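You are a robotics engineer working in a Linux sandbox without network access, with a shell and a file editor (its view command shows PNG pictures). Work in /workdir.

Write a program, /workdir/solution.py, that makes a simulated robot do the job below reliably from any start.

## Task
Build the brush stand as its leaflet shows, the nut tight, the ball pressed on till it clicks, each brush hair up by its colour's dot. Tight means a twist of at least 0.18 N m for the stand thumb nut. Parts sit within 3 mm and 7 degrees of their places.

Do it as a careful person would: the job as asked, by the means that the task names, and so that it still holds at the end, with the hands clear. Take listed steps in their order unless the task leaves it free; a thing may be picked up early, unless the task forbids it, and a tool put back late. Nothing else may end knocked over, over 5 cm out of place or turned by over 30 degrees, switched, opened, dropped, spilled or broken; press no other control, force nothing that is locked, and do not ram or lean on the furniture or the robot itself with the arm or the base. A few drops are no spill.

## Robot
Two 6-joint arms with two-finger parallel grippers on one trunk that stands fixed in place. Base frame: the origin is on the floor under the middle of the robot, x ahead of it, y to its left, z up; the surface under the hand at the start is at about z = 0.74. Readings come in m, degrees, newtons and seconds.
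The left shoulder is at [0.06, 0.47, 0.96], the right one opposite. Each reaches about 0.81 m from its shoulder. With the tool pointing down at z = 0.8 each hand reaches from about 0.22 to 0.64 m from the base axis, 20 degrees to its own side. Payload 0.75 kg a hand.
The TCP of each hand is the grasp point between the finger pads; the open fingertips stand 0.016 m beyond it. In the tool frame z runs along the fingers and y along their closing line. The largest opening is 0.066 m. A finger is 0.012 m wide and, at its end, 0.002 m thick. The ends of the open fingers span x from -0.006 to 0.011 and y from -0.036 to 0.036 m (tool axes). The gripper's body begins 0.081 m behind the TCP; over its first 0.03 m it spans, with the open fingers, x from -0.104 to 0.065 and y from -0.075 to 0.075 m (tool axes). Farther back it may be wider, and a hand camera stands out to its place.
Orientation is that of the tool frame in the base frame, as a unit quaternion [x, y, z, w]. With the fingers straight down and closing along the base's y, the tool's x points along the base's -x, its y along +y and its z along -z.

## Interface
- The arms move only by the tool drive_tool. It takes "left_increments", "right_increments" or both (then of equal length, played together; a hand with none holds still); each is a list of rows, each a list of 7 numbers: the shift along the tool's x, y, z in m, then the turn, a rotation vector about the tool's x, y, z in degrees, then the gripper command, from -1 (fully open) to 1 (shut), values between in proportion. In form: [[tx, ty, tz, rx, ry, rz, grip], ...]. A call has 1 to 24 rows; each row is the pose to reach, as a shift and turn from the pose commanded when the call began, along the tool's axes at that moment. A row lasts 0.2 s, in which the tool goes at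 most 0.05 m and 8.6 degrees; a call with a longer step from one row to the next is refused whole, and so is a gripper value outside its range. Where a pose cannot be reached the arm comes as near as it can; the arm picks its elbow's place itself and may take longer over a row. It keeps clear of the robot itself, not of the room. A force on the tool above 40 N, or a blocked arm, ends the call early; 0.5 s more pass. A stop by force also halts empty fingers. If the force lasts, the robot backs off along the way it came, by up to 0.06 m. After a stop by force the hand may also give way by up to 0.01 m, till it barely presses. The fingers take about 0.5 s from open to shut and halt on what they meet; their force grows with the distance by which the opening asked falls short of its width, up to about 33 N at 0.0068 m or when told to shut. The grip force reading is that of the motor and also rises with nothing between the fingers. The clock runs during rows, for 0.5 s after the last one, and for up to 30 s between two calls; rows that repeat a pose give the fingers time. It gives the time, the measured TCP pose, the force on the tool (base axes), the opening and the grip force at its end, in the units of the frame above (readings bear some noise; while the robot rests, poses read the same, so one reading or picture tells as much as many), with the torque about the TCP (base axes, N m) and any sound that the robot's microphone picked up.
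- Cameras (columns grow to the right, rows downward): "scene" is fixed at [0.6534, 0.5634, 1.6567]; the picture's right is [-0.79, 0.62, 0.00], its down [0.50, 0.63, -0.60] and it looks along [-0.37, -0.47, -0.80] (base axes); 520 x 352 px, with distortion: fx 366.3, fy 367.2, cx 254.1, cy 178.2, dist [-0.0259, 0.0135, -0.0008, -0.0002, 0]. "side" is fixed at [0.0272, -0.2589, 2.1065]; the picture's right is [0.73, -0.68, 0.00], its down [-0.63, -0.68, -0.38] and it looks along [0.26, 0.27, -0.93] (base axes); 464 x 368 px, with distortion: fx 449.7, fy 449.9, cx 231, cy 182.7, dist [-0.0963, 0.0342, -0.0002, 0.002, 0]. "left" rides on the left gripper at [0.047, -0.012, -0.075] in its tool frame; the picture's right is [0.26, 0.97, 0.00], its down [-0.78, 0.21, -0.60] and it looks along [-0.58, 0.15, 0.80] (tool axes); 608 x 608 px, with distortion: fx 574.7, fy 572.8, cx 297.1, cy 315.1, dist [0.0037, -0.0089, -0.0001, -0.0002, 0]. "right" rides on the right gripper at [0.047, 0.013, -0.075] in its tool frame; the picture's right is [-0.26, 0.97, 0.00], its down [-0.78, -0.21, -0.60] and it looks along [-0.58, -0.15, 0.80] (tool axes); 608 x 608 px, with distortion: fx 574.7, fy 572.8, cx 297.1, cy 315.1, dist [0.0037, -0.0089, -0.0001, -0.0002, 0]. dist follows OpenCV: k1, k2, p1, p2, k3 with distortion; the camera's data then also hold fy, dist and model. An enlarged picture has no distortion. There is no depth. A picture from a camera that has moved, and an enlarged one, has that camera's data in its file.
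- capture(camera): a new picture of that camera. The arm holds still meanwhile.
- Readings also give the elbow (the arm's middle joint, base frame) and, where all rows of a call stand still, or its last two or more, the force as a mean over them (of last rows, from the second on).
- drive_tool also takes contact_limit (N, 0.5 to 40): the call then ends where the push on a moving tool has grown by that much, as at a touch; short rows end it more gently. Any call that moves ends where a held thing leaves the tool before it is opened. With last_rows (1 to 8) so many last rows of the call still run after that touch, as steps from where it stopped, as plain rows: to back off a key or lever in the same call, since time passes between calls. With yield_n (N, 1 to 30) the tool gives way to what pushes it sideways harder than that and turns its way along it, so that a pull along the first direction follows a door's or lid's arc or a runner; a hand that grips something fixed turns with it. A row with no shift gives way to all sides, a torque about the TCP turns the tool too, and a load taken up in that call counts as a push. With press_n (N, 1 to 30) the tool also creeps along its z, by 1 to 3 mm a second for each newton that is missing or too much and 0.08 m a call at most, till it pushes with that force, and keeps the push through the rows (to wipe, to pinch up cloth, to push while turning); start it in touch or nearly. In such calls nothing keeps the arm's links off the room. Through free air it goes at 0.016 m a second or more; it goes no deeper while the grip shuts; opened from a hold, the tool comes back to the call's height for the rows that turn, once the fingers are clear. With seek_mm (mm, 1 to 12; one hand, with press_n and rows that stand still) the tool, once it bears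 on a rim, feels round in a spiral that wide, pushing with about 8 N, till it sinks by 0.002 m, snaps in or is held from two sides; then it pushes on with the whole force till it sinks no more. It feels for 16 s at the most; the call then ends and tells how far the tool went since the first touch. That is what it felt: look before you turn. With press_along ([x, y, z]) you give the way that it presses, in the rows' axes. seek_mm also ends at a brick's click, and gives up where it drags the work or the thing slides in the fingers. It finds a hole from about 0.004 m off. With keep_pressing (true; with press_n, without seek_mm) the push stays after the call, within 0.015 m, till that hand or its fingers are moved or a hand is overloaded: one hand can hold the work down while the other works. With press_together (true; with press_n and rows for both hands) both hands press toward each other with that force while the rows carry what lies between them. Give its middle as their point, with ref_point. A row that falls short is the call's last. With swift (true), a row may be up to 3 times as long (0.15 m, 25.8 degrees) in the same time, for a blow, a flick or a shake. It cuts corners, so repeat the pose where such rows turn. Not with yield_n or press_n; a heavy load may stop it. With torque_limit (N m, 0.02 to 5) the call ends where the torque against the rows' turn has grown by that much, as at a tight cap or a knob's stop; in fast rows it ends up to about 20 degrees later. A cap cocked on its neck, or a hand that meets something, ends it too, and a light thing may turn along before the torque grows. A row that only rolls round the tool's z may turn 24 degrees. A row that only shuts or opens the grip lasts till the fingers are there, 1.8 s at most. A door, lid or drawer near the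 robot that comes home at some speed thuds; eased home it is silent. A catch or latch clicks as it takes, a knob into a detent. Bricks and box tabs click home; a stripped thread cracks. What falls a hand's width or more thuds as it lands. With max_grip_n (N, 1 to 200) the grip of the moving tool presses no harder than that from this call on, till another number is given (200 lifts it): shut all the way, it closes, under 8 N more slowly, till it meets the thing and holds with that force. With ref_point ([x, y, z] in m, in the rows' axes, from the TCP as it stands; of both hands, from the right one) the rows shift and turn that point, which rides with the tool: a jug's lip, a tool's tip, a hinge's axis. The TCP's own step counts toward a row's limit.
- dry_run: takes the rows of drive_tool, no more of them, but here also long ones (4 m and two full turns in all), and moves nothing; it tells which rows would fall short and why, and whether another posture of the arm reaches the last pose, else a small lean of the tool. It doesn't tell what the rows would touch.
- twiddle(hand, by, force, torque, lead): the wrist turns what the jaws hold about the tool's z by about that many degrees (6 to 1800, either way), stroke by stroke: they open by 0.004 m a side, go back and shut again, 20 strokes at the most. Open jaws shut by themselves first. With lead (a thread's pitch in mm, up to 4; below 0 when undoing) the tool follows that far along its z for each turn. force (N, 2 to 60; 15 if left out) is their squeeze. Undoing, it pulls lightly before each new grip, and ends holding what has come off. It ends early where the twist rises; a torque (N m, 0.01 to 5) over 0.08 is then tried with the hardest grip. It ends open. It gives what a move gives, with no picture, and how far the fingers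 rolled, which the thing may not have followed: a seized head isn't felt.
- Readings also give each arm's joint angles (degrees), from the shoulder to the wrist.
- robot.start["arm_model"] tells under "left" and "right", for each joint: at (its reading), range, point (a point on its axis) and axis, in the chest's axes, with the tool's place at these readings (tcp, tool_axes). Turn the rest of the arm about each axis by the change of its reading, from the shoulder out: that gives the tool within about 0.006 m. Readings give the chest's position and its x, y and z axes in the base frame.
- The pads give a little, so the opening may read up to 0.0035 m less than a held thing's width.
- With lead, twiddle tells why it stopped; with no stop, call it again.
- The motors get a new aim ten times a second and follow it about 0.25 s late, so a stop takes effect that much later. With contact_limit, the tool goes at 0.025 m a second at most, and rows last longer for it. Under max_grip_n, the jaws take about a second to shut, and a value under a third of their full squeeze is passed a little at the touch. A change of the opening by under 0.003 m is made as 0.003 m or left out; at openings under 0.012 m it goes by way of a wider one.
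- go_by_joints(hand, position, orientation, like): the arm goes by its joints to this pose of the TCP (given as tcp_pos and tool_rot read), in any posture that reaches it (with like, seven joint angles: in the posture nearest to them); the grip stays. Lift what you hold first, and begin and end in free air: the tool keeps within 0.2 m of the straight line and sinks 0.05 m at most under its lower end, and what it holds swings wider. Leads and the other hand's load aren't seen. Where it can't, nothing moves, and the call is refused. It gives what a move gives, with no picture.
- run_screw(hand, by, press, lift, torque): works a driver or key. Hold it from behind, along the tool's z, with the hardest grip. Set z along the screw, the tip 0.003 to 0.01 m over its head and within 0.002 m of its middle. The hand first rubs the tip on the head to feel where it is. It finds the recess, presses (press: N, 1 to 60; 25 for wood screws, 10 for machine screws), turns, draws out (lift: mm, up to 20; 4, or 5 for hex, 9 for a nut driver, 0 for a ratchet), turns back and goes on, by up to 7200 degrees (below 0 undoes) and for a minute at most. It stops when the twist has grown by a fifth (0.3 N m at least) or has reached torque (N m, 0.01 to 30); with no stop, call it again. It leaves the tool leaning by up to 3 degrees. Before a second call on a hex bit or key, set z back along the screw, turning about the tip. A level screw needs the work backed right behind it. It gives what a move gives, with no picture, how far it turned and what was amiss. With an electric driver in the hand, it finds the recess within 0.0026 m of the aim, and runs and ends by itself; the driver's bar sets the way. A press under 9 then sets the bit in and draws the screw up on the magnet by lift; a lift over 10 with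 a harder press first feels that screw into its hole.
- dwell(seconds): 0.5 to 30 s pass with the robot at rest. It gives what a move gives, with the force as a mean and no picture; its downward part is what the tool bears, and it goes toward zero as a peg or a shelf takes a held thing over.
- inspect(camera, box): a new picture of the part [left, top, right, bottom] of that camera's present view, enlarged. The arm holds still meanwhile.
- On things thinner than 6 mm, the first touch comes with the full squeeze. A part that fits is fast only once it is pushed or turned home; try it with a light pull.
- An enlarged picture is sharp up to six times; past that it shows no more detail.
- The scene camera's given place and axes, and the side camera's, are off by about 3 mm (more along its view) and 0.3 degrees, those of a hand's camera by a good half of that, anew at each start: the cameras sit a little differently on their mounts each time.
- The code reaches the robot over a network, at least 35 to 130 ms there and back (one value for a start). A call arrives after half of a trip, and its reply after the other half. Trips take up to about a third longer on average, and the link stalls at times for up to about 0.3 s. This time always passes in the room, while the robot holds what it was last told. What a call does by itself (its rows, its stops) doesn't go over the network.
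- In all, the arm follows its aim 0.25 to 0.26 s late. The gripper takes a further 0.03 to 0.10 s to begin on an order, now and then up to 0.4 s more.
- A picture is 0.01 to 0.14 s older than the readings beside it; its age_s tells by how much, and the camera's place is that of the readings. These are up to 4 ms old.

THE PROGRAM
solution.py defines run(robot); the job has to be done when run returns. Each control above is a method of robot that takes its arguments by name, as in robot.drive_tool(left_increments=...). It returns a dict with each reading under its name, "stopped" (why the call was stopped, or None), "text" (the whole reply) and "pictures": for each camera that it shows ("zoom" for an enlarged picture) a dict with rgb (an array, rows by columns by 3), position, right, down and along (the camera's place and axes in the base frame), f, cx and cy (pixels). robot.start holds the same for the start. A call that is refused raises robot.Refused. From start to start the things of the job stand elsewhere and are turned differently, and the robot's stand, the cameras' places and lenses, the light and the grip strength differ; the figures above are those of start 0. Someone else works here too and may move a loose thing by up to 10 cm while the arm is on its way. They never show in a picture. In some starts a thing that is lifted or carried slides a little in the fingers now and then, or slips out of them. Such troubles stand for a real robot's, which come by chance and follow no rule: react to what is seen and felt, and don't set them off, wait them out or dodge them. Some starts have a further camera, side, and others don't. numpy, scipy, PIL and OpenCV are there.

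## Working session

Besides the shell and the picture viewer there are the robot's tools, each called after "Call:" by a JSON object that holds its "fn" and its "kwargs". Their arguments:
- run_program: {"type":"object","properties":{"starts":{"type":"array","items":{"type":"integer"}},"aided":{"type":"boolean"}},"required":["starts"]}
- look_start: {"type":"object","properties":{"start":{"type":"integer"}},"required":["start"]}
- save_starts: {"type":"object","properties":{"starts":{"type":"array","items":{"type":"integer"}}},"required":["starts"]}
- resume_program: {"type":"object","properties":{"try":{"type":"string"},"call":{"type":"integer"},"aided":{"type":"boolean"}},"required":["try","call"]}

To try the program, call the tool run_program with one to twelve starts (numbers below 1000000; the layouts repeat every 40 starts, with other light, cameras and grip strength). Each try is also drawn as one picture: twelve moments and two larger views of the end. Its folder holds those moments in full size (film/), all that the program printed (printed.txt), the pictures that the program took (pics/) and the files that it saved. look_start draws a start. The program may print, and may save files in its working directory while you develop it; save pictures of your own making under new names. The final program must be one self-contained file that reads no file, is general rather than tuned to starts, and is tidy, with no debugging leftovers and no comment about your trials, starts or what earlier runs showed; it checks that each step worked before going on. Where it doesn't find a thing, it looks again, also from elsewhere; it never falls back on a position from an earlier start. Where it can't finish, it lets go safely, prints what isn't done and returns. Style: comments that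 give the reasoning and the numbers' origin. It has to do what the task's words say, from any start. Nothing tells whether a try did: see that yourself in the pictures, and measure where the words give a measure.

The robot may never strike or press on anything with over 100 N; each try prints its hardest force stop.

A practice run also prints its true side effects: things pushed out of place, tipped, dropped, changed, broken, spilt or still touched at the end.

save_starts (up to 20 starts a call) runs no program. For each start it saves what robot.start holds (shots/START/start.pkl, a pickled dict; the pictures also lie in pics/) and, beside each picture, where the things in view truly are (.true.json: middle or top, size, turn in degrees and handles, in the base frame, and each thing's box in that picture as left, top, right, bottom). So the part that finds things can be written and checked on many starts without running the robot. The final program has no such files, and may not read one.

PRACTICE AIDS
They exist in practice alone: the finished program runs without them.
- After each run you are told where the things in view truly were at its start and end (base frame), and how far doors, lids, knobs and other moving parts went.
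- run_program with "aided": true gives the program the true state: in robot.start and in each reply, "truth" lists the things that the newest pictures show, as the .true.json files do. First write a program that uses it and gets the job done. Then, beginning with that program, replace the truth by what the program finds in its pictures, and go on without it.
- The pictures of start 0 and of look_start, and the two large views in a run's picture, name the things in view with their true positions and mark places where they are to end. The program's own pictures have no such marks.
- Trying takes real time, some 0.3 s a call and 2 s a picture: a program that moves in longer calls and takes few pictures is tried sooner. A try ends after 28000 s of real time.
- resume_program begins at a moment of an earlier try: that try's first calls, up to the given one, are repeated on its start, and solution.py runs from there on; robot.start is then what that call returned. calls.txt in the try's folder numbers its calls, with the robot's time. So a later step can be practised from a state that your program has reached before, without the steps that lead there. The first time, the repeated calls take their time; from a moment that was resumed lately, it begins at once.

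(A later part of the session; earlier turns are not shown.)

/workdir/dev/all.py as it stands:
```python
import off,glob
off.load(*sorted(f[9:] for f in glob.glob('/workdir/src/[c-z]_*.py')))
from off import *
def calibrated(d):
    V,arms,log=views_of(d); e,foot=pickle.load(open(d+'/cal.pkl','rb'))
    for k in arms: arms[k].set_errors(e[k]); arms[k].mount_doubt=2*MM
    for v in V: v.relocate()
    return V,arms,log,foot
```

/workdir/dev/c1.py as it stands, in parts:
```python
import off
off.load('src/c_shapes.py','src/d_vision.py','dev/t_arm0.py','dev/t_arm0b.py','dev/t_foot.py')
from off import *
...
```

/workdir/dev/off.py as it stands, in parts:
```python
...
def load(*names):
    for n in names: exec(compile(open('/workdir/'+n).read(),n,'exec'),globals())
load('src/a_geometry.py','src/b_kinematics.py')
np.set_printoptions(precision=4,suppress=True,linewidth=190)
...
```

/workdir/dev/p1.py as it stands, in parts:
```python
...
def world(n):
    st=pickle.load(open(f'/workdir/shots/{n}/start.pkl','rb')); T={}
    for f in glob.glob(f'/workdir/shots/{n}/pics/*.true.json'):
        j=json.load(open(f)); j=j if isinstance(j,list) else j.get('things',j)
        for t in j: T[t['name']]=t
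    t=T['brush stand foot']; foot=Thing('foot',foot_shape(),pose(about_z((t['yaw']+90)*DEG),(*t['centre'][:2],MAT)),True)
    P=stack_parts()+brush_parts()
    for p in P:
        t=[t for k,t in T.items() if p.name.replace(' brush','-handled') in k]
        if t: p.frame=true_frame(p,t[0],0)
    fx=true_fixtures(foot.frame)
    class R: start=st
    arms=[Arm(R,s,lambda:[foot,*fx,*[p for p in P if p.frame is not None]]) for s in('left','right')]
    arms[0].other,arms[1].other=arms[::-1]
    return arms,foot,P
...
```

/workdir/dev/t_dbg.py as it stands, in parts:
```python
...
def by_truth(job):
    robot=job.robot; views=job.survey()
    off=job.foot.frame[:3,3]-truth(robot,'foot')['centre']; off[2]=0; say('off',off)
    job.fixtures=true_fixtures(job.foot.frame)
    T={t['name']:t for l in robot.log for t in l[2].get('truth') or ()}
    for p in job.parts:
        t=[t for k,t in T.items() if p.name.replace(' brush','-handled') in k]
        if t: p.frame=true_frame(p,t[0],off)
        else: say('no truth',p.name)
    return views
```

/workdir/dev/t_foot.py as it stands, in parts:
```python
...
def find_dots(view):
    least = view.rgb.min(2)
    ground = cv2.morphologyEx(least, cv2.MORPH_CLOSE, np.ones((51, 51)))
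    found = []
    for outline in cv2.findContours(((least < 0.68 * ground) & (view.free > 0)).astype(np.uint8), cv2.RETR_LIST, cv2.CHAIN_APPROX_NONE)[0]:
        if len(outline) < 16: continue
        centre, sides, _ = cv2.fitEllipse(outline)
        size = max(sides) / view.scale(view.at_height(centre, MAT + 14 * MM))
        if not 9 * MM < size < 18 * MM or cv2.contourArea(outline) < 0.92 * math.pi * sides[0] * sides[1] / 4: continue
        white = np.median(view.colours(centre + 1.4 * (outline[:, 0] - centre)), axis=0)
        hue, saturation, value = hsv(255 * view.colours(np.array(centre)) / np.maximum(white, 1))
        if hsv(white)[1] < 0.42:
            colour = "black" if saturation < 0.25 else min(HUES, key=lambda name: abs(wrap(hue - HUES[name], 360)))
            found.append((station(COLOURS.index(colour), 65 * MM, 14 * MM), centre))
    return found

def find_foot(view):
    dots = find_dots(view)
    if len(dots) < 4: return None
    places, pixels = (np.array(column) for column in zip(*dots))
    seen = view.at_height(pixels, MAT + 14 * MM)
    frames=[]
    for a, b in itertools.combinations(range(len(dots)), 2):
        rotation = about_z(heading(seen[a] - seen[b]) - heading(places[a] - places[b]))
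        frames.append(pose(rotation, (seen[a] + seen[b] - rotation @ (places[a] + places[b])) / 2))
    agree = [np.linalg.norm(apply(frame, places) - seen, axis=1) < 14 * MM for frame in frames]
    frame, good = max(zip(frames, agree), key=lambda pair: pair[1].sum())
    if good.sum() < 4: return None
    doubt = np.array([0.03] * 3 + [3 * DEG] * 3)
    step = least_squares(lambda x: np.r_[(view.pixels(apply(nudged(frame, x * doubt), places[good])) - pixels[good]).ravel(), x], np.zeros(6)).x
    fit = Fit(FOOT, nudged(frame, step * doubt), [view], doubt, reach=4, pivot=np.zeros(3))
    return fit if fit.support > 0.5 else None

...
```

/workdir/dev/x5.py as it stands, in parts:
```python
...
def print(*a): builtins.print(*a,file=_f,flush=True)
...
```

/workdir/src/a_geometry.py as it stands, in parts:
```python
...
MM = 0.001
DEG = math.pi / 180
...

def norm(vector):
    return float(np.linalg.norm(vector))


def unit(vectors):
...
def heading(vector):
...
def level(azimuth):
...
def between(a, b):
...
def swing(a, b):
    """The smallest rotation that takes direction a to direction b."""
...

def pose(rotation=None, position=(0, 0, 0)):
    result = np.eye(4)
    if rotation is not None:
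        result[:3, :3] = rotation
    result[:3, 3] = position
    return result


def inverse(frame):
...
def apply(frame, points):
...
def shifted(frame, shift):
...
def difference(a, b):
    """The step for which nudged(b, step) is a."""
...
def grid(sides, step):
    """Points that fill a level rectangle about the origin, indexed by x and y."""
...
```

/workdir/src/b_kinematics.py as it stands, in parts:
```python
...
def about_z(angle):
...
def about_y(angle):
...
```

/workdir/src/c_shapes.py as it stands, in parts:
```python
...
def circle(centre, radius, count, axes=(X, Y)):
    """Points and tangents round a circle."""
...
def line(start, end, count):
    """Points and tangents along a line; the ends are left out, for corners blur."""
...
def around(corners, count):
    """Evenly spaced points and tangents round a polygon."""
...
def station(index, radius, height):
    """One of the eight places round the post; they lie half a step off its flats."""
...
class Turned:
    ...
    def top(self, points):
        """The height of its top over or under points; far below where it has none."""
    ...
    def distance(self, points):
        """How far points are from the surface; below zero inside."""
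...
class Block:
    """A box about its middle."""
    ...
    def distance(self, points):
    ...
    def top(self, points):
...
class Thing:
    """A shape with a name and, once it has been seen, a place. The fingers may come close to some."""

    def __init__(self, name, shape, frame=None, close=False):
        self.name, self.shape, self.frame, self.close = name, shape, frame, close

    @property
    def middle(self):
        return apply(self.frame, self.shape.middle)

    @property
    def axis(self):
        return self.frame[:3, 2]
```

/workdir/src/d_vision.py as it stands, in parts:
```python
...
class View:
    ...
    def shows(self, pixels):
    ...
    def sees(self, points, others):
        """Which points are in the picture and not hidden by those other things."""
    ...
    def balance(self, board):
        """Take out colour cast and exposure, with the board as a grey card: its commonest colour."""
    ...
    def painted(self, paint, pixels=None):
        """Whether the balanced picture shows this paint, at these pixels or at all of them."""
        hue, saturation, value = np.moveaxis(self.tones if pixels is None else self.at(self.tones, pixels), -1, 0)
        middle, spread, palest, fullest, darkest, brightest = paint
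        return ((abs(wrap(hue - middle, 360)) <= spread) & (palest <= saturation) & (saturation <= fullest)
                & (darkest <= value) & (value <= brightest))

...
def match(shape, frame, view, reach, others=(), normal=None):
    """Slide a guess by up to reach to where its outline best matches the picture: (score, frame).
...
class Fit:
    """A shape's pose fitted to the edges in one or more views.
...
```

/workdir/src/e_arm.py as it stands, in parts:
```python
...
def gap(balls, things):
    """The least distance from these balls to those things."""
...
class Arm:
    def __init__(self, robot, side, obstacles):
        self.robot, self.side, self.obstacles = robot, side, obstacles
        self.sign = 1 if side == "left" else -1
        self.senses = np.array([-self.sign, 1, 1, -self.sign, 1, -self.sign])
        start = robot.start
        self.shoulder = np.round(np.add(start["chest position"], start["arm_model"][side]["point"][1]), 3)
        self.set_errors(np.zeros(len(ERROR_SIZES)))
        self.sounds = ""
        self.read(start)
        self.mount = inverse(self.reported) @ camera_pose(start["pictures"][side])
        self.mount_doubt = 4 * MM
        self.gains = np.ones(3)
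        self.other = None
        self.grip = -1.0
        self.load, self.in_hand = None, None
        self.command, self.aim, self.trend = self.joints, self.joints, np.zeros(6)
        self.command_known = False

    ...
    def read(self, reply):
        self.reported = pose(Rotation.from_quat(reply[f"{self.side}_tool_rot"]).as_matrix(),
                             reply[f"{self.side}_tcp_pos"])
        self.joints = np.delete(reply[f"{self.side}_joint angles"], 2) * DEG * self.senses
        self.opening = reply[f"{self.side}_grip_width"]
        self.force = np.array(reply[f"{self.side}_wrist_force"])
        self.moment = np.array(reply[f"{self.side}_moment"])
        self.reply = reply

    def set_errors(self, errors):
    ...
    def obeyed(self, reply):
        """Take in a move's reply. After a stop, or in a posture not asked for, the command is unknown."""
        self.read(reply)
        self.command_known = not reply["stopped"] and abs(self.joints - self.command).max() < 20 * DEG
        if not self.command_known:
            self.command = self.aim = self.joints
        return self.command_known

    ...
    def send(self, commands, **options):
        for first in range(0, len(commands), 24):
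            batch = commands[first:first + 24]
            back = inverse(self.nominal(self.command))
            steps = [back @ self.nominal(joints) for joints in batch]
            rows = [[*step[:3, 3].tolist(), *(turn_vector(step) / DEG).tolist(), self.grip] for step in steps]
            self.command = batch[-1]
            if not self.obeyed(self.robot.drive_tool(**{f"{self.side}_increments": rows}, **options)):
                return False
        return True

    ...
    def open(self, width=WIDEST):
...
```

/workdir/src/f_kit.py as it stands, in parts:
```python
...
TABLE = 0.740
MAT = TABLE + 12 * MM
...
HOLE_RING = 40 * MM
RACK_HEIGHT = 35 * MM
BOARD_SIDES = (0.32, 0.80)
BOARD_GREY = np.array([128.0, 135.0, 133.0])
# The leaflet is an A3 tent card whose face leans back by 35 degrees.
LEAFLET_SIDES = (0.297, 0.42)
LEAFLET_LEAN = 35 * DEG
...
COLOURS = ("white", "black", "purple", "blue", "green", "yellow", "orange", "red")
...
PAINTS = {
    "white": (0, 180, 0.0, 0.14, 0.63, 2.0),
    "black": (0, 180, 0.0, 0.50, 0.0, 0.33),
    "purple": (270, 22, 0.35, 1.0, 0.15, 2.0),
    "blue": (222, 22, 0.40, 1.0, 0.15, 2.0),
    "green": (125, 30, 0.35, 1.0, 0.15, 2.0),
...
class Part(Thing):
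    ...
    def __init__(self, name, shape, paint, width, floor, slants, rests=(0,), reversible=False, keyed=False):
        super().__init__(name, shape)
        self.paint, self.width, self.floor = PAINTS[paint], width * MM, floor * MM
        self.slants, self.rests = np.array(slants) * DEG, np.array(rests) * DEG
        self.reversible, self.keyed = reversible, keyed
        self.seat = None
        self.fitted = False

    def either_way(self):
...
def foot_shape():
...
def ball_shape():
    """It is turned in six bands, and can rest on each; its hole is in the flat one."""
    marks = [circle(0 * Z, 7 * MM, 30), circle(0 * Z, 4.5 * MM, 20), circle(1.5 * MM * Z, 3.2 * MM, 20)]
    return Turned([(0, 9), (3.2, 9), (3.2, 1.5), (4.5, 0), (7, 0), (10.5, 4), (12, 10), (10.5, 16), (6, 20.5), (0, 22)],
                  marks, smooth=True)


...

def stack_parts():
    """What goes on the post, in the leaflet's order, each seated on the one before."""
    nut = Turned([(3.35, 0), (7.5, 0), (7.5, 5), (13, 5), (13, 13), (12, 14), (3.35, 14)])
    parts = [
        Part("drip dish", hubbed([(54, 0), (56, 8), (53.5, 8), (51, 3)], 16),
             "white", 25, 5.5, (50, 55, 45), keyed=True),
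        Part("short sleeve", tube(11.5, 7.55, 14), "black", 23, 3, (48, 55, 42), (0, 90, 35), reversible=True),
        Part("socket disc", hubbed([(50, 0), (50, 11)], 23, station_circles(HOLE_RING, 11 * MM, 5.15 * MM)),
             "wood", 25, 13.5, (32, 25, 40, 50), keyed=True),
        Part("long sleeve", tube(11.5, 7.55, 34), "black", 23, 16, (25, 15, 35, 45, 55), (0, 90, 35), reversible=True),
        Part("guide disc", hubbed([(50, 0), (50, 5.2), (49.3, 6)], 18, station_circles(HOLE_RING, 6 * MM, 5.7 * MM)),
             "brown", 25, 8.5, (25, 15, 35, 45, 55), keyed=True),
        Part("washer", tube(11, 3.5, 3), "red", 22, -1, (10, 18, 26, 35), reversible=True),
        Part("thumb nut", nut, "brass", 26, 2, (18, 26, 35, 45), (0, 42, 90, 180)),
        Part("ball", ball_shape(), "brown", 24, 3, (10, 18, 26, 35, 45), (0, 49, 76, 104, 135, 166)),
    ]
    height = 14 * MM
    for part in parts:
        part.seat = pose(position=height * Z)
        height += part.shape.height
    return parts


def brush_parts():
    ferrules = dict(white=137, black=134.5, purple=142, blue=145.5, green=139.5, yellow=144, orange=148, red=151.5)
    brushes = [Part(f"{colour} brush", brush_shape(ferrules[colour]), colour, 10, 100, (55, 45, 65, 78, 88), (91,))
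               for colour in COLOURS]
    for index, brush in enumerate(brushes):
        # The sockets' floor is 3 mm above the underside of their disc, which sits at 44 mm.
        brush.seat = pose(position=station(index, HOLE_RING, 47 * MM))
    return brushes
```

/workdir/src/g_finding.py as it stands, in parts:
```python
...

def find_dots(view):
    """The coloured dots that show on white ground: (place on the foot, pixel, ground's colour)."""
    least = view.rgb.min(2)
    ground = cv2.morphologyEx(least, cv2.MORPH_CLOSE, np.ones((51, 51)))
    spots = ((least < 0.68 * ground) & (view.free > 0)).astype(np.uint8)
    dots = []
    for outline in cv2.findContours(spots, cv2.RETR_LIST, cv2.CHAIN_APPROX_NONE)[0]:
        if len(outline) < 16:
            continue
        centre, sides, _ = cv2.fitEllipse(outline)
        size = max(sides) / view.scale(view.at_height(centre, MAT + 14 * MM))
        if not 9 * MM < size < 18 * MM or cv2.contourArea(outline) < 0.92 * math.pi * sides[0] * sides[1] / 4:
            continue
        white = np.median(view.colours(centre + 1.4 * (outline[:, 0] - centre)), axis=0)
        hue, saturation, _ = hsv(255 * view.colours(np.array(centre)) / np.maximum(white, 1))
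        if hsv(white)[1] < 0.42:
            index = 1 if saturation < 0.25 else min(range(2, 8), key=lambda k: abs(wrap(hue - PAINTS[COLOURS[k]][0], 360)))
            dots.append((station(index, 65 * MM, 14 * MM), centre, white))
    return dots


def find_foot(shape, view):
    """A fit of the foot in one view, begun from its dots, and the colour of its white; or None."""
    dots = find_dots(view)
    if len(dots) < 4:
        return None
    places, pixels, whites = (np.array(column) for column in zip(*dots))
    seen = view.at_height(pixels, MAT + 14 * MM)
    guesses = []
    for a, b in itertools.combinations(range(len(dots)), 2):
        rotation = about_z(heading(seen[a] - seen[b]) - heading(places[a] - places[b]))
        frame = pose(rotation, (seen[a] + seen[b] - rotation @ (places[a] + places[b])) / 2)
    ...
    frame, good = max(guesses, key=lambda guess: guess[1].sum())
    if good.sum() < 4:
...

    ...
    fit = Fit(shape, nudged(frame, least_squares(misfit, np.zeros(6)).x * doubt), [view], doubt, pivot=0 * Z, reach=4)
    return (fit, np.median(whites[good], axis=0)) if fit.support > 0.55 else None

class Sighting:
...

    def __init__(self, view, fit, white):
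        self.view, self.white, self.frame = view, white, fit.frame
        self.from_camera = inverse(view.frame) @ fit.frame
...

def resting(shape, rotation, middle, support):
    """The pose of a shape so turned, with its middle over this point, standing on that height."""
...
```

View /tmp/m1.png

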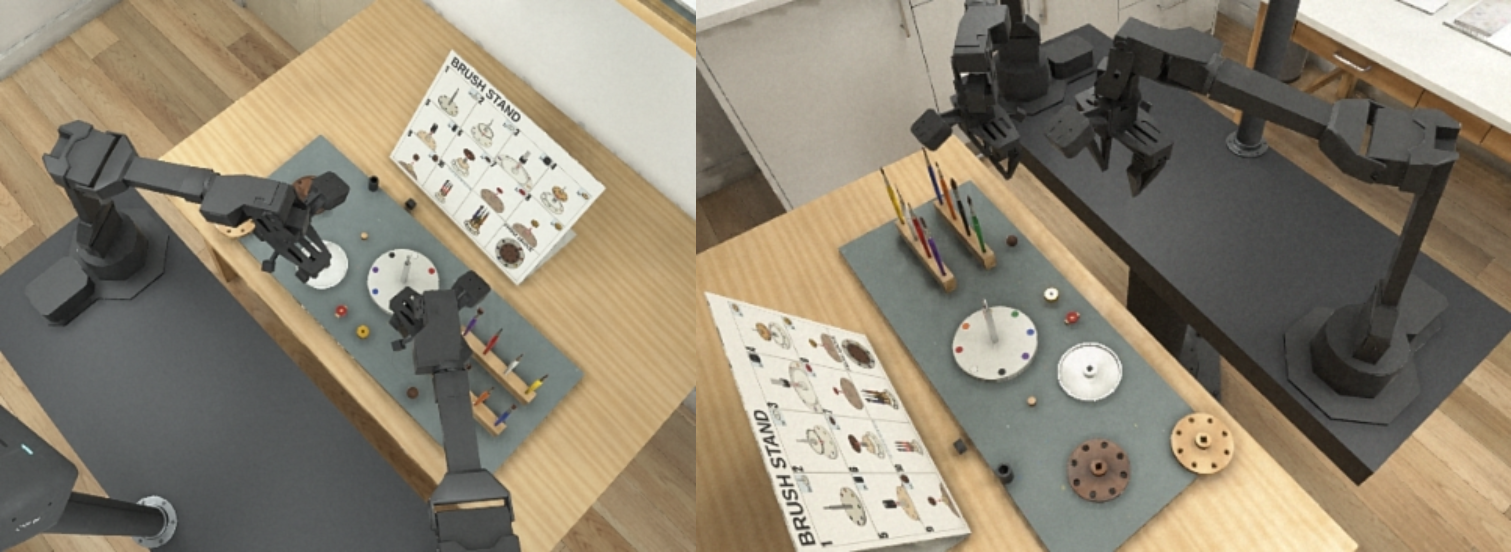

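```bash
cd /workdir && python - <<'E'
import json,numpy as np
for cam,pts in(('side',[(160/1.5,215/1.5),(420/1.5,530/1.5),(113/1.5,172/1.5)]),('scene',[(674/1.567,466/1.567),(340/1.567,160/1.567)])):
    j=json.load(open(f'shots/0/pics/000_{cam}.json'))
    for u,v in pts:
        r=np.array(j['along'])+np.array(j['right'])*(u-j['cx'])/j['f']+np.array(j['down'])*(v-j['cy'])/j['f']; p=np.array(j['position'])
        print(cam,[(p+r*(z-p[2])/r[2]).round(3) for z in(.80,.833)])
s=open('src/e_arm.py').read()
s=s.replace('''        """Take in a move's reply. After a stop, or in a posture not asked for, the command is unknown."""
        self.read(reply)
        self.command_known = not reply["stopped"] and abs(self.joints - self.command).max() < 20 * DEG
''','''        """Take in a move's reply. If it stopped, fell short or took another posture, the command is unknown."""
        self.read(reply)
        self.command_known = not (reply["stopped"] or "out of reach" in reply["text"]
                                  or abs(self.joints - self.command).max() > 20 * DEG)
''').replace('''        self.sounds = ""\n''','').replace('''        self.reply = reply\n''','''        self.heard = str(reply.get("heard"))\n        self.reply = reply\n''')
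open('src/e_arm.py','w').write(s)
s=open('src/f_kit.py').read()
s=s.replace('circle(0 * Z, 4.5 * MM, 20), circle(1.5 * MM * Z, 3.2 * MM, 20)','circle(0 * Z, 4.3 * MM, 20), circle(1.2 * MM * Z, 3.2 * MM, 20)').replace('(3.2, 1.5), (4.5, 0)','(3.2, 1.2), (4.3, 0)').replace('(6, 20.5)','(6.5, 20.5)').replace('104, 135, 166','104, 132, 167')
s=s.replace('''def stack_parts():''','''def board_fixtures(board):
    """The board, given the middle of its top, and what is fixed on it."""
    blocks = [("board", (320, 800, 24), (0, 0, -12)),
              ("far rack", (30, 210, 35), (34, -256, 17.5)), ("near rack", (30, 210, 35), (-55, -256, 17.5)),
              ("washer's rest", (32, 7, 8), (-106, 45, 4)), ("peg", (14, 14, 12), (49, 135, 6))]
    return [Thing(name, Block(np.array(sides) * MM), board @ pose(position=np.array(place) * MM), name == "board")
            for name, sides, place in blocks]


def stack_parts():''')
open('src/f_kit.py','w').write(s)

s=open('src/g_finding.py').read()
s=s.replace("(place on the foot, pixel, ground's colour)","(place on the foot, pixel)").replace("14 * MM), centre, white))","14 * MM), centre))")
s=s.replace('"""A fit of the foot in one view, begun from its dots, and the colour of its white; or None."""','"""A fit of the foot in one view, begun from its dots; or None."""')
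s=s.replace("places, pixels, whites =","places, pixels =").replace("return (fit, np.median(whites[good], axis=0)) if","return fit if")
s=s.replace("def __init__(self, view, fit, white):\n        self.view, self.white, self.frame = view, white, fit.frame","def __init__(self, view, fit):\n        self.view, self.frame = view, fit.frame")
a=s.index('def resting(')
s=s[:a]+'''def votes(views, paint, points):
    """In what share of the views that show them these points have that paint."""
    shown, painted = np.zeros((2, *points.shape[:-1]), np.float32)
    for view in views:
        pixels = view.pixels(points)
        shown += (here := view.shows(pixels))
        painted[here] += view.painted(paint, pixels[here])
    return painted / (shown + 0.3)


def find_patch(views, paint, cells, pattern, yaws):
    """The level pose in which a pattern (weights for points about its origin) best matches the paint."""
    shares, patch = votes(views, paint, cells), grid((0.7, 1.0), CELL)
    found = []
    for yaw in yaws:
        scores = cv2.filter2D(shares, -1, np.float32(pattern(patch @ about_z(yaw))), borderType=cv2.BORDER_CONSTANT)
        found.append((scores.max(), pose(about_z(yaw), cells.reshape(-1, 3)[scores.argmax()])))
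    return max(found, key=first)[1]


def find_board(views, guess):
    """The middle of the board's top: a grey rectangle with wood all round it."""
    def pattern(points):
        beyond = (abs(points[..., :2]) - np.divide(BOARD_SIDES, 2)).max(-1)
        return np.clip(-beyond / CELL, -1, 1) * (abs(beyond) < 0.02)

    return find_patch(views, PAINTS["grey"], guess[:3, 3] + grid((0.6, 1.1), CELL), pattern,
                      heading(guess[:, 0]) + np.arange(-20, 20, 0.5) * DEG)


def find_leaflet(views, board):
    """The leaflet's face, from its lower edge: the line behind the board where the table turns white."""
    def pattern(points):
        beyond = np.maximum(-points[..., 0], abs(points[..., 1]) - LEAFLET_SIDES[1] / 2)
        return np.clip(-beyond / CELL, -1, 1) * (abs(beyond) < 0.02) * (points[..., 0] < 0.03)

    cells = apply(board, grid((0.3, 1.1), CELL) + (0.31, 0, TABLE - MAT))
    cells = cells.mean((0, 1)) + grid((0.3, 1.1), CELL)
    edge = find_patch(views, PAINTS["white"], cells, pattern, np.arange(-40, 40) * DEG)
    return Thing("leaflet", Block((*LEAFLET_SIDES, 0.02)),
                 edge @ pose(about_y(LEAFLET_LEAN - math.pi / 2)) @ pose(position=(LEAFLET_SIDES[0] / 2, 0, -0.01)))


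def ground(points, things):
    """These points, dropped onto whatever level thing is under them."""
    heights = [thing.frame[2, 3] + thing.shape.top(apply(inverse(thing.frame), points))
               for thing in things if thing.axis[2] > 0.99]
    return points + (np.max(heights, axis=0, initial=TABLE) - points[..., 2])[..., None] * Z


def resting(shape, rotation, spot):
    """The pose of a shape so turned that lies with its middle over this spot."""
    frame = pose(rotation, spot) @ pose(position=-shape.middle)
    return shifted(frame, (spot[2] - apply(frame, shape.skin)[:, 2].min()) * Z)


def rest_turns(part, step):
    """The ways in which a part may be turned when at rest."""
    for lean in part.rests:
        span = 90 if part.keyed else 1 if lean % math.pi == 0 else 180 if part.reversible and lean > 1 else 360
        for azimuth in range(0, span, step):
            yield about_z(azimuth * DEG) @ about_y(lean)


def likeness(part, frame, views, others):
    """How well a pose explains the views that show it, by paint and by edges: from 0 to about 1."""
    scores = []
    for view in views:
        hull = cv2.convexHull(np.float32(view.pixels(apply(frame, part.coat))), returnPoints=False)[:, 0]
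        rim = around(part.coat[hull], 60)[0]
        core = rim * Z if part.slender else part.shape.middle
        seen = view.sees(apply(frame, core + 0.7 * (rim - core)), others)
        if seen.mean() > (0.25 if part.slender else 0.6):
            inner, outer, outside = (view.painted(part.paint, view.pixels(apply(frame, core + share * (rim - core))))
                                     [seen].mean() for share in (0.5, 0.8, 1.8 if part.slender else 1.3))
            edges = 2 * match(part.shape, frame, view, 2 * MM, others)[0]
            scores.append(edges * (0.3 + 0.35 * (inner + outer)) * (1 - 0.5 * outside))
    return sum(scores) / (len(scores) + 0.4)


def find_compact(part, views, cells, others, count):
    """Guesses of a part's pose at the most promising few of these cells on the ground."""
    shape = part.shape
    shares, size = votes(views, part.paint, cells + shape.middle), 2 * round(0.7 * shape.radius / CELL) + 1
    # A patch counts for less where the same paint goes on all round it.
    density = cv2.blur(shares, (size, size)) - 0.7 * cv2.blur(shares, (3 * size, 3 * size))
    for _ in range(count):
        _, best, _, (column, row) = cv2.minMaxLoc(density)
        if best < 0.2:
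            break
        cv2.circle(density, (column, row), size, 0, -1)
        spot = cells[row, column]
        ring = circle(spot + shape.middle, shape.radius, 8)[0]
        clear = sorted(views, key=lambda view: norm(view.eye - spot) - view.sees(ring, others).mean())
        clear = [view for view in clear if view.arm is clear[0].arm][:3]
        guesses = [match(shape, resting(shape, rotation, spot), clear[0], 0.8 * shape.size, others, Z)
                   for rotation in rest_turns(part, 360 if shape.mesh is not None else 15)]
        for score, guess in sorted(guesses, key=first, reverse=True)[:3]:
            if score > 0.1:
                yield Fit(shape, guess, clear, [6 * MM] * 3 + [8 * DEG] * 3, others).frame


def find_slender(part, views):
    """Guesses of a brush's pose. A streak of its paint in a view spans a plane; two such planes cut in a line."""
    streaks = []
    for view in views:
        for outline in cv2.findContours(view.painted(part.paint) * view.free, cv2.RETR_LIST, cv2.CHAIN_APPROX_SIMPLE)[0]:
            centre, (width, length), angle = cv2.minAreaRect(outline)
            if width > length:
                width, length, angle = length, width, angle + 90
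            if length > max(25, 2.5 * width) and width > 4:
                ends = view.rays(centre + np.outer((-0.5, 0.5), length * level((angle + 90) * DEG)[:2]))
                streaks.append((view.eye, ends, unit(np.cross(*ends))))
    if not streaks:
        return
    eyes, rays, normals = (np.array(column) for column in zip(*streaks))
    a, b = np.nonzero(abs(normals @ normals.T) < 0.97)
    ranges = ((eyes[b] - eyes[a]) * normals[b]).sum(1)[:, None] / ((rays[a] * normals[b, None]).sum(2) + 1e-9)
    ends = (eyes[a, None] + ranges[..., None] * rays[a])[(ranges > 0.05).all(1)]
    # Either end of a streak may be where the handle meets the ferrule.
    ends = np.vstack([ends, ends[:, ::-1]])
    axes, length = unit(ends[:, 1] - ends[:, 0]), part.coat[:, 2].max()
    tips = ends[:, 1] - length * axes
    points = tips[:, None] + np.linspace(0.05, 0.97, 12)[:, None] * length * axes[:, None]
    scores = np.zeros(len(tips))
    for view in views:
        aside = 9 * MM * unit(np.cross(axes[:, None], points - view.eye))
        on, left, right = (view.painted(part.paint, view.pixels(points + sense * aside)) for sense in (0, -1, 1))
        scores += (view.shows(view.pixels(points)) * (on * (1 - 0.4 * left - 0.4 * right) - 0.25)).sum(1)
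    scores[points[..., 2].min(1) < TABLE - 5 * MM] = 0
    for _ in range(4):
        if scores.max(initial=0) > 0:
            best = scores.argmax()
            scores[np.linalg.norm(points - points[best], axis=2).max(1) < 8 * MM] = 0
            yield pose(swing(Z, axes[best]), tips[best])


def find_parts(parts, views, cells, others, count=5):
    """Poses for those of the parts that the views show, the surest first and no two in one place."""
    candidates, found = [], {}
    cells = ground(cells, others)
    for part in parts:
        if part.slender:
            frames = (Fit(part.shape, guess, views, [3 * MM] * 3 + [3 * DEG] * 3, others, reach=4).frame
                      for guess in find_slender(part, views))
        else:
            frames = find_compact(part, views, cells, others, count)
        candidates += [(likeness(part, frame, views, others), part, frame) for frame in frames]
    taken = [thing for thing in others if isinstance(thing, Part)]
    for score, part, frame in sorted(candidates, key=first, reverse=True):
        core = np.pad(apply(frame, (part.shape.skin + part.shape.middle) / 2), ((0, 0), (0, 1)))
        cand(score, part, frame)
        if score > 0.3 and part not in found and gap(core, taken) > 0 and all(
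                norm(thing.middle - apply(frame, part.shape.middle)) > 12 * MM for thing in taken):
            found[part] = frame
            taken.append(Thing(part.name, part.shape, frame))
    return found


'''
s=s.replace('''def find_dots(view):''','''CELL = 2.5 * MM


def find_dots(view):''')
open('src/g_finding.py','w').write(s)
s=open('src/a_geometry.py').read()
s=s.replace('''def norm(vector):''','''def first(items):
    return items[0]


def norm(vector):''')
open('src/a_geometry.py','w').write(s)
s=open('src/f_kit.py').read()
s=s.replace('''        self.seat = None
        self.fitted = False
''','''        self.coat = shape.skin
        self.slender = shape.height > 10 * shape.radius
        self.seat = None
        self.fitted = False
''').replace('''        brush.seat = pose(position=station(index, HOLE_RING, 47 * MM))
''','''        brush.seat = pose(position=station(index, HOLE_RING, 47 * MM))
        brush.coat = brush.coat[brush.coat[:, 2] < (ferrules[COLOURS[index]] + 1) * MM]
''')
open('src/f_kit.py','w').write(s)
E
sed -i 's/for first in range(0, len(commands), 24):/for begin in range(0, len(commands), 24):/; s/commands\[first:first + 24\]/commands[begin:begin + 24]/' src/e_arm.py
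cat > dev/d1.py <<'E'
from all import *
import off
C=[]
off.cand=lambda s,p,f: C.append((s,p,f))
for d in sys.argv[1:]:
    V,arms,log,foot=calibrated(d); V=[v for v in V if not v.shot['zoom']][:34]
    T={t['name']:t for l in log[:80] for t in l[2].get('truth') or ()}; o=foot[:3,3]-T['brush stand foot']['centre']; o[2]=0
    t0=time.time(); g=foot@pose(position=(-.034,0,0))
    for v in V: v.balance(g)
    board=find_board(V,g); leaf=find_leaflet(V,board); t1=time.time()
    e=inverse(foot)@leaf.frame@pose(position=(-.1485,0,.01))
    others=[Thing('foot',foot_shape(),foot),leaf,*board_fixtures(board)]
    P=stack_parts()+brush_parts(); C.clear()
    F=find_parts(P,V,board[:3,3]+grid((.56,1.1),CELL),others)
    print(d,'board',(difference(board,g)*1e3)[[0,1,5]].round(1),'leaf',e[:2,3].round(3),round(heading(e[:,0])/DEG),'%.1fs %.1fs'%(t1-t0,time.time()-t1))
    for p in P:
        t=[t for k,t in T.items() if p.name.replace(' brush','-handled') in k]
        if p not in F: print('  MISSING',p.name,[round(c[0],2) for c in C if c[1] is p]); continue
        m=apply(F[p],p.shape.middle); s=[c[0] for c in C if c[2] is F[p]][0]; s2=max([c[0] for c in C if c[1] is p and norm(apply(c[2],p.shape.middle)-m)>.015],default=0)
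        print('  %s %.2f/%.2f %s %d/%s'%(p.name[:5],s,s2,((m-o-(t[0]['centre'] if t else 0))*1e3).round().astype(int).tolist(),between(F[p][:3,2],Z)/DEG,t and t[0]['tilt']),end='\n' if p in(P[3],P[7],P[11],P[15]) else ' |')
E
cd dev; (python d1.py ../runs/029_start{42,47,50} > /tmp/o1 2>&1 & python d1.py ../runs/029_start{54,66,71} >/tmp/o2 2>&1; wait; cat /tmp/o1 /tmp/o2)
```

```text
side [array([0.187, 0.505, 0.8  ]), array([0.183, 0.485, 0.833])]
side [array([ 0.144, -0.329,  0.8  ]), array([ 0.141, -0.327,  0.833])]
side [array([0.175, 0.662, 0.8  ]), array([0.172, 0.639, 0.833])]
scene [array([0.148, 0.59 , 0.8  ]), array([0.168, 0.589, 0.833])]
scene [array([ 0.154, -0.278,  0.8  ]), array([ 0.173, -0.245,  0.833])]
../runs/029_start42 board [2.5 0.  0. ] leaf [0.199 0.056] 3 2.1s 26.9s
  drip  1.40/0.16 [-3, -2, -1] 1/0 |  short 1.25/0.70 [-3, 1, 1] 1/0 |  MISSING socket disc [np.float64(0.25), np.float64(0.25), np.float64(0.22), np.float64(0.11), np.float64(0.1), np.float64(0.1), np.float64(0.1), np.float64(0.05), np.float64(0.05)]
  long  0.46/0.45 [-35, 162, 16] 92/90
  guide 1.21/0.20 [-5, 3, 0] 0/0 |  washe 1.50/0.40 [-1, -2, 0] 1/0 |  thumb 1.49/0.20 [0, -2, 0] 2/0 |  ball 0.47/0.32 [328, 143, 772] 76/[]
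  white 0.45/0.30 [178, 259, -70] 64/180 |  black 0.84/0.71 [4, -2, 49] 2/178 |  purpl 1.12/0.79 [2, 0, 0] 1/178 |  blue  0.76/0.00 [4, -2, -4] 2/178
  green 1.00/0.67 [2, -1, 0] 1/178 |  yello 0.92/0.66 [5, 0, 1] 0/180 |  orang 0.93/0.00 [4, -2, 0] 1/178 |  red b 1.07/0.00 [3, 0, -1] 1/179
../runs/029_start47 board [2.5 0.  0. ] leaf [ 0.184 -0.058] 4 2.1s 27.7s
  drip  1.22/0.20 [-1, 0, 1] 0/0 |  short 1.29/0.89 [1, 1, 1] 1/0 |  socke 1.01/0.00 [-4, -1, 1] 0/0 |  long  1.20/0.48 [4, 2, -3] 92/90
  guide 1.27/0.14 [-5, 2, 2] 0/0 |  washe 1.51/0.28 [0, -1, 0] 2/0 |  thumb 1.48/0.25 [0, -1, -1] 0/0 |  ball 1.12/0.96 [424, -139, 764] 16/[]
  white 0.77/0.56 [2, 0, -3] 0/180 |  black 0.59/0.10 [2, 0, -8] 178/178 |  purpl 1.05/0.67 [1, 0, -6] 1/178 |  blue  0.64/0.00 [3, -1, -9] 1/178
  green 0.94/0.00 [1, -1, 0] 2/178 |  yello 0.85/0.63 [3, 0, 1] 0/180 |  orang 0.74/0.56 [2, 0, -1] 1/178 |  red b 1.01/0.00 [2, 1, -8] 2/178
../runs/029_start50 board [ 5.  0. -0.] leaf [0.193 0.024] -6 2.1s 27.7s
  drip  1.38/0.19 [1, 1, -1] 0/0 |  short 1.44/0.70 [2, 0, 0] 0/0 |  MISSING socket disc [np.float64(0.03)]
  long  1.16/0.55 [1, -1, -1] 91/90
  guide 1.29/0.15 [1, -1, -1] 0/0 |  washe 1.54/0.30 [0, 1, 0] 0/0 |  thumb 1.59/0.20 [0, 1, 0] 0/0 |  ball 0.44/0.88 [727, 194, 749] 46/[]
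  white 0.60/0.35 [-2, 0, -13] 179/180 |  black 0.75/0.67 [-1, 0, 30] 1/178 |  purpl 1.08/0.66 [-1, 0, 0] 1/178 |  blue  0.70/0.00 [-3, 1, -4] 2/178
  green 1.02/0.45 [-1, 1, 0] 1/178 |  yello 0.96/0.67 [-2, 0, -5] 0/180 |  orang 0.78/0.56 [-2, 1, -2] 2/178 |  red b 1.10/0.00 [-2, 0, 0] 1/179
../runs/029_start54 board [5. 0. 0.] leaf [ 0.215 -0.051] -15 2.2s 27.8s
  drip  1.37/0.16 [0, 0, -1] 0/0 |  short 1.32/0.38 [0, 0, 0] 0/0 |  socke 0.78/0.09 [1, 1, -1] 12/13 |  long  1.56/0.67 [0, 0, 1] 0/0
  guide 1.34/0.62 [1, 0, 0] 0/0 |  washe 1.57/0.26 [0, -1, 1] 0/0 |  thumb 1.43/0.45 [0, -1, 0] 0/0 |  MISSING ball [np.float64(1.1), np.float64(1.06), np.float64(0.76), np.float64(0.17), np.float64(0.15), np.float64(0.14), np.float64(0.12), np.float64(0.11), np.float64(0.1), np.float64(0.08), np.float64(0.07), 0.0, 0.0, 0.0]
  white 0.66/0.64 [220, 378, -81] 66/180 |  black 0.76/0.65 [0, -1, 22] 1/178 |  purpl 1.12/0.69 [0, -1, 0] 1/178 |  blue  0.57/0.40 [-1, -1, -11] 178/178
  green 1.06/0.00 [0, 0, 0] 1/178 |  yello 1.06/0.73 [-1, 0, -4] 0/180 |  orang 0.78/0.56 [-1, -1, 1] 2/178 |  red b 1.15/0.00 [-1, 0, 0] 1/179
../runs/029_start66 board [5. 0. 0.] leaf [ 0.187 -0.047] 4 2.1s 27.9s
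  drip  1.35/0.20 [1, 0, -1] 0/0 |  short 1.41/0.63 [1, 0, 0] 0/0 |  MISSING socket disc [np.float64(0.11), np.float64(0.1), 0.0]
  long  1.50/0.59 [1, 0, 0] 0/0
  guide 1.18/0.00 [0, -1, -1] 0/0 |  washe 1.55/0.27 [0, 0, 0] 0/0 |  thumb 1.46/0.19 [0, -1, 0] 0/0 |  ball 0.91/0.86 [463, -205, 761] 4/[]
  white 0.45/0.45 [174, 178, -74] 70/180 |  black 0.76/0.62 [1, 0, 0] 1/178 |  purpl 1.08/0.00 [0, 0, -4] 1/178 |  blue  0.75/0.00 [1, -1, -8] 2/178
  green 1.05/0.00 [0, -1, -3] 1/178 |  yello 1.06/0.78 [1, -1, 0] 0/180 |  orang 0.78/0.57 [1, -1, 0] 1/178 |  red b 1.09/0.00 [0, 0, -5] 1/179
../runs/029_start71 board [5. 0. 0.] leaf [ 0.207 -0.039] 8 2.0s 29.3s
  drip  1.35/0.09 [-1, -1, 0] 0/0 |  short 1.30/0.94 [-1, -1, 1] 34/35 |  socke 0.93/0.08 [-2, 0, 1] 0/0 |  long  1.21/0.41 [-1, 0, 1] 91/90
  guide 1.30/0.71 [-1, 0, 0] 0/0 |  washe 1.25/0.38 [0, 3, -6] 2/0 |  thumb 1.39/0.23 [-1, 0, 0] 1/0 |  ball 1.04/0.64 [352, 24, 759] 13/[]
  white 0.45/0.27 [176, 371, -83] 99/180 |  black 0.97/0.75 [-1, -1, 0] 1/178 |  purpl 1.17/0.68 [0, 0, 0] 2/178 |  blue  0.76/0.00 [0, -1, -4] 1/178
  green 1.07/0.00 [0, -1, -3] 1/178 |  yello 1.09/0.00 [0, 0, -4] 0/180 |  orang 0.84/0.78 [0, 0, -5] 1/178 |  red b 1.13/0.00 [0, 0, -1] 1/179
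```

```bash
cd /workdir && python - <<'E'
s=open('src/f_kit.py').read()
s=s.replace('BOARD_SIDES = (0.32, 0.80)','BOARD_SIDES = (0.33, 0.80)').replace('(320, 800, 24)','(330, 800, 24)').replace('(34, -256, 17.5)','(30, -256, 17.5)').replace('(-55, -256, 17.5)','(-60, -256, 17.5)').replace('(-106, 45, 4)','(-110, 45, 4)').replace('(49, 135, 6)','(45, 135, 6)')
s=s.replace('RACK_HEIGHT = 35 * MM\n','RACK_HEIGHT = 35 * MM\n# The sockets\' floor is 3 mm above the underside of their disc, which sits at 44 mm.\nSOCKET_FLOOR = 47 * MM\nGUIDE_TOP = 107 * MM\n')
s=s.replace('''        # The sockets' floor is 3 mm above the underside of their disc, which sits at 44 mm.
        brush.seat = pose(position=station(index, HOLE_RING, 47 * MM))''','''        brush.seat = pose(position=station(index, HOLE_RING, SOCKET_FLOOR))''')
open('src/f_kit.py','w').write(s)
s=open('src/g_finding.py').read()
s=s.replace('''    cells = apply(board, grid((0.3, 1.1), CELL) + (0.31, 0, TABLE - MAT))
    cells = cells.mean((0, 1)) + grid((0.3, 1.1), CELL)
''','''    cells = apply(board, (0.31, 0, TABLE - MAT)) + grid((0.3, 1.1), CELL)
''')
s=s.replace('''def resting(shape, rotation, spot):''','''def taken_up(points, things):
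    """Which points lie in or within 2 mm of one of the things."""
    return np.min([thing.shape.distance(apply(inverse(thing.frame), points)) for thing in things], axis=0) < 2 * MM


def clearest(views, points, others):
    """The views in the order of how fully and from how near they show these points."""
    return sorted(views, key=lambda view: norm(view.eye - points[0]) - view.sees(points, others).mean())


def resting(shape, rotation, spot):''')
s=s.replace('''    for view in views:
        hull = cv2.convexHull(np.float32(view.pixels(apply(frame, part.coat)))''','''    for view in clearest(views, apply(frame, part.coat[::len(part.coat) // 20]), others)[:8]:
        hull = cv2.convexHull(np.float32(view.pixels(apply(frame, part.coat)))''')
s=s.replace('''    # A patch counts for less where''','''    shares[taken_up(cells, [thing for thing in others if thing.paint == part.paint])] *= 0.3
    # A patch counts for less where''')
s=s.replace('''return np.min([thing.shape.distance(apply(inverse(thing.frame), points)) for thing in things], axis=0) < 2 * MM''','''near = np.zeros(points.shape[:-1], bool)
    for thing in things:
        near |= thing.shape.distance(apply(inverse(thing.frame), points)) < 2 * MM
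    return near''')
s=s.replace('''        ring = circle(spot + shape.middle, shape.radius, 8)[0]
        clear = sorted(views, key=lambda view: norm(view.eye - spot) - view.sees(ring, others).mean())
''','''        clear = clearest(views, circle(spot + shape.middle, shape.radius, 8)[0], others)
''')
s=s.replace('def find_slender(part, views):','def find_slender(part, views, others):')
a=s.index('    scores[points[..., 2].min(1) < TABLE')
s=s[:a]+'''    scores[(points[..., 2].min(1) < TABLE - 40 * MM) | (taken_up(points, others).mean(1) > 0.6)] = 0
    for _ in range(4):
        if scores.max(initial=0) > 0:
            best = scores.argmax()
            scores[np.linalg.norm(points - points[best], axis=2).max(1) < 8 * MM] = 0
            tip, axis = tips[best], axes[best]
            if abs(axis[2]) > 0.99:
                # Upright, it stands in a rack or in a socket.
                axis = axis * np.sign(axis[2])
                floor = MAT + SOCKET_FLOOR * (ground(points[best, 5], others)[2] > MAT + 0.05)
                tip = tip + axis * (floor - tip[2]) / axis[2]
            yield Fit(part.shape, pose(swing(Z, axis), tip), clearest(views, points[best], others)[:8],
                      [2 * MM] * 3 + [2 * DEG] * 3, others, reach=4).frame


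def find_parts(parts, views, cells, others, count=5):
    """Give those of the parts that the views show their poses: the surest first, and no two in one place."""
    cells, candidates = ground(cells, others), []
    for part in parts:
        frames = find_slender(part, views, others) if part.slender else find_compact(part, views, cells, others, count)
        candidates += [(likeness(part, frame, views, others), part, frame) for frame in frames]
    for score, part, frame in sorted(candidates, key=first, reverse=True):
        cand(score, part, frame)
        rivals = [thing for thing in (*others, *parts) if isinstance(thing, Part) and thing.frame is not None]
        if score > 0.4 and part.frame is None and taken_up(apply(frame, part.coat), rivals).mean() < 0.55:
            part.frame = frame


'''
open('src/g_finding.py','w').write(s)
s=open('src/c_shapes.py').read()
s=s.replace('''    """A shape with a name and, once it has been seen, a place. The fingers may come close to some."""

    def __init__(self, name, shape, frame=None, close=False):
        self.name, self.shape, self.frame, self.close = name, shape, frame, close
''','''    """A shape with a name, a paint and, once it has been seen, a place. The fingers may come close to some."""

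    def __init__(self, name, shape, frame=None, close=False, paint=None):
        self.name, self.shape, self.frame, self.close, self.paint = name, shape, frame, close, paint
''')
open('src/c_shapes.py','w').write(s)
s=open('src/f_kit.py').read()
s=s.replace('''        super().__init__(name, shape)
        self.paint, self.width, self.floor = PAINTS[paint], width * MM, floor * MM
''','''        super().__init__(name, shape, paint=paint)
        self.width, self.floor = width * MM, floor * MM
''')
a=s.index('    blocks = [("board"'); b=s.index('def stack_parts')
s=s[:a]+'''    blocks = [("far rack", (30, 210, 35), (30, -256)), ("near rack", (30, 210, 35), (-60, -256)),
              ("washer's rest", (32, 7, 8), (-110, 45)), ("peg", (14, 14, 12), (45, 135))]
    things = [Thing(name, Block(np.array(sides) * MM), board @ pose(position=np.r_[place, sides[2] / 2] * MM), paint="wood")
              for name, sides, place in blocks]
    return things + [Thing("board", Block((*BOARD_SIDES, 0.04)), shifted(board, -0.02 * Z), close=True)]


'''+s[b:]
open('src/f_kit.py','w').write(s)
s=open('src/d_vision.py').read()
s=s.replace("darkest, brightest = paint\n","darkest, brightest = PAINTS[paint]\n")
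open('src/d_vision.py','w').write(s)
s=open('src/g_finding.py').read()
s=s.replace('PAINTS["grey"]','"grey"').replace('PAINTS["white"]','"white"')
open('src/g_finding.py','w').write(s)
s=open('dev/d1.py').read()
s=s.replace("-.034","-.03").replace("    F=find_parts(P,V,board[:3,3]+grid((.56,1.1),CELL),others)\n","""    for G in ([P[0],P[2],P[4]],P[8:],[P[1],P[3],P[5],P[6],P[7]]):
        find_parts(G,V,apply(board,(.04,0,0))+grid((.49,1.1),CELL),others+[p for p in P if p.frame is not None],8)
    F={p:p.frame for p in P if p.frame is not None}
""").replace("Thing('foot',foot_shape(),foot)","Thing('foot',foot_shape(),foot,paint='white')").replace("round(c[0],2)","round(float(c[0]),2)")
s=s.replace("        print('  %s %.2f/","        if t and s>.75 and s>s2+.25 and norm(m-o-t[0]['centre'])<.006 and abs(math.sin(between(F[p][:3,2],Z))-math.sin(t[0]['tilt']*DEG))<.06 and p.name!='ball': continue\n        print('  %s %.2f/").replace(""",end='\\n' if p in(P[3],P[7],P[11],P[15]) else ' |')""",")")
open('dev/d1.py','w').write(s)
E
cd dev; (python d1.py ../runs/029_start{42,47,50} ../runs/014_start{7,11} > /tmp/o1 2>&1 & python d1.py ../runs/029_start{54,66,71} ../runs/014_start{13,31} >/tmp/o2 2>&1; wait; cat /tmp/o1 /tmp/o2)
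```

```text
../runs/029_start42 board [ 0.   0.  -8.7] leaf [0.198 0.058] 3 2.2s 27.3s
  MISSING socket disc [0.29, 0.27, 0.25, 0.08, 0.07, 0.07, 0.03]
  guide 1.18/0.58 [-5, 3, 0] 0/0
  ball 0.95/0.45 [331, 149, 768] 10/[]
  MISSING white brush [0.27, 0.15, 0.15, 0.12]
  blue  0.74/0.00 [4, -2, 0] 2/178
../runs/029_start47 board [-2.5  0.   0. ] leaf [ 0.183 -0.058] 4 2.0s 26.2s
  MISSING socket disc [0.0, 0.0, 0.0]
  ball 1.12/0.94 [426, -139, 761] 14/[]
  black 0.74/0.00 [2, -1, 0] 1/178
  blue  0.63/0.00 [3, -1, 1] 1/178
  orang 0.75/0.00 [2, 0, 0] 1/178
../runs/029_start50 board [ 2.5  0.  -0. ] leaf [0.192 0.022] -6 1.9s 23.8s
  MISSING socket disc [0.07, 0.06, 0.06]
  ball 0.97/0.41 [372, 51, 766] 12/[]
  white 0.74/0.46 [-3, 0, 1] 0/180
  blue  0.69/0.00 [-3, 1, -1] 2/178
../runs/014_start7 board [-2.5  0.   0. ] leaf [ 0.182 -0.055] 4 2.0s 19.5s
  drip  0.62/0.00 [0, -1, 0] 0/0
  MISSING socket disc [0.11, 0.1, 0.09, 0.05, 0.0, 0.0]
  ball 1.20/1.16 [426, -138, 763] 3/[]
  MISSING white brush [0.2, 0.13, 0.1, 0.1]
  MISSING black brush [0.34, 0.34, 0.12, -0.01]
  MISSING blue brush []
  MISSING orange brush []
../runs/014_start11 board [-2.5  0.   0. ] leaf [ 0.179 -0.037] -3 2.1s 20.3s
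  ball 1.11/1.07 [332, 42, 758] 6/[]
  MISSING white brush [0.28, 0.26, 0.22, 0.12]
  black 0.72/0.18 [-2, 0, 1] 1/178
  MISSING orange brush []
../runs/029_start54 board [2.5 0.  0. ] leaf [ 0.217 -0.049] -15 2.2s 27.5s
  MISSING socket disc [0.14, 0.11, 0.09, 0.09, 0.08, 0.08, 0.08, 0.07, 0.03, 0.01, 0.0, 0.0, 0.0, 0.0, 0.0, -0.01]
  ball 1.10/0.51 [426, 98, 764] 55/[]
  white 0.77/0.49 [272, 403, -114] 110/180
  black 0.75/0.00 [0, 0, 0] 1/178
  blue  0.64/0.00 [-1, 0, 1] 1/178
../runs/029_start66 board [2.5 0.  0. ] leaf [ 0.189 -0.047] 4 2.1s 26.0s
  MISSING socket disc [0.1, 0.1, 0.09, 0.09, 0.07, 0.07, 0.07, 0.0, 0.0, 0.0]
  ball 1.05/0.90 [463, -205, 761] 11/[]
  MISSING white brush [0.35, 0.33, 0.26, 0.15]
  blue  0.73/0.00 [1, -1, 0] 2/178
../runs/029_start71 board [2.5 0.  0. ] leaf [ 0.206 -0.037] 8 1.9s 25.4s
  washe 1.43/0.37 [0, 3, -6] 3/0
  ball 1.02/0.66 [352, 24, 759] 13/[]
  MISSING white brush [0.36, 0.31, 0.24, 0.22]
../runs/014_start13 board [2.5 0.  0. ] leaf [ 0.203 -0.028] 2 2.2s 20.0s
  MISSING socket disc [0.1, 0.09, 0.07, 0.0, 0.0, 0.0, 0.0, 0.0, 0.0]
  ball 0.97/0.89 [327, 36, 763] 3/[]
  MISSING white brush [0.29, 0.16, 0.12, 0.11]
  MISSING black brush [0.4, 0.17, 0.14, 0.11]
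  MISSING blue brush []
  orang 0.67/0.00 [-1, 1, 1] 2/178
../runs/014_start31 board [ 2.5  0.  -8.7] leaf [ 0.206 -0.039] 9 2.0s 18.4s
  short 1.26/1.11 [-2, -1, -1] 34/35
  socke 0.59/0.16 [-2, 2, -10] 4/0
  ball 1.15/0.51 [352, 21, 762] 5/[]
  white 0.80/0.69 [235, 114, -106] 75/180
  MISSING black brush [0.17, 0.16, 0.11, 0.06]
  blue  0.73/0.00 [2, 0, -1] 3/178
```

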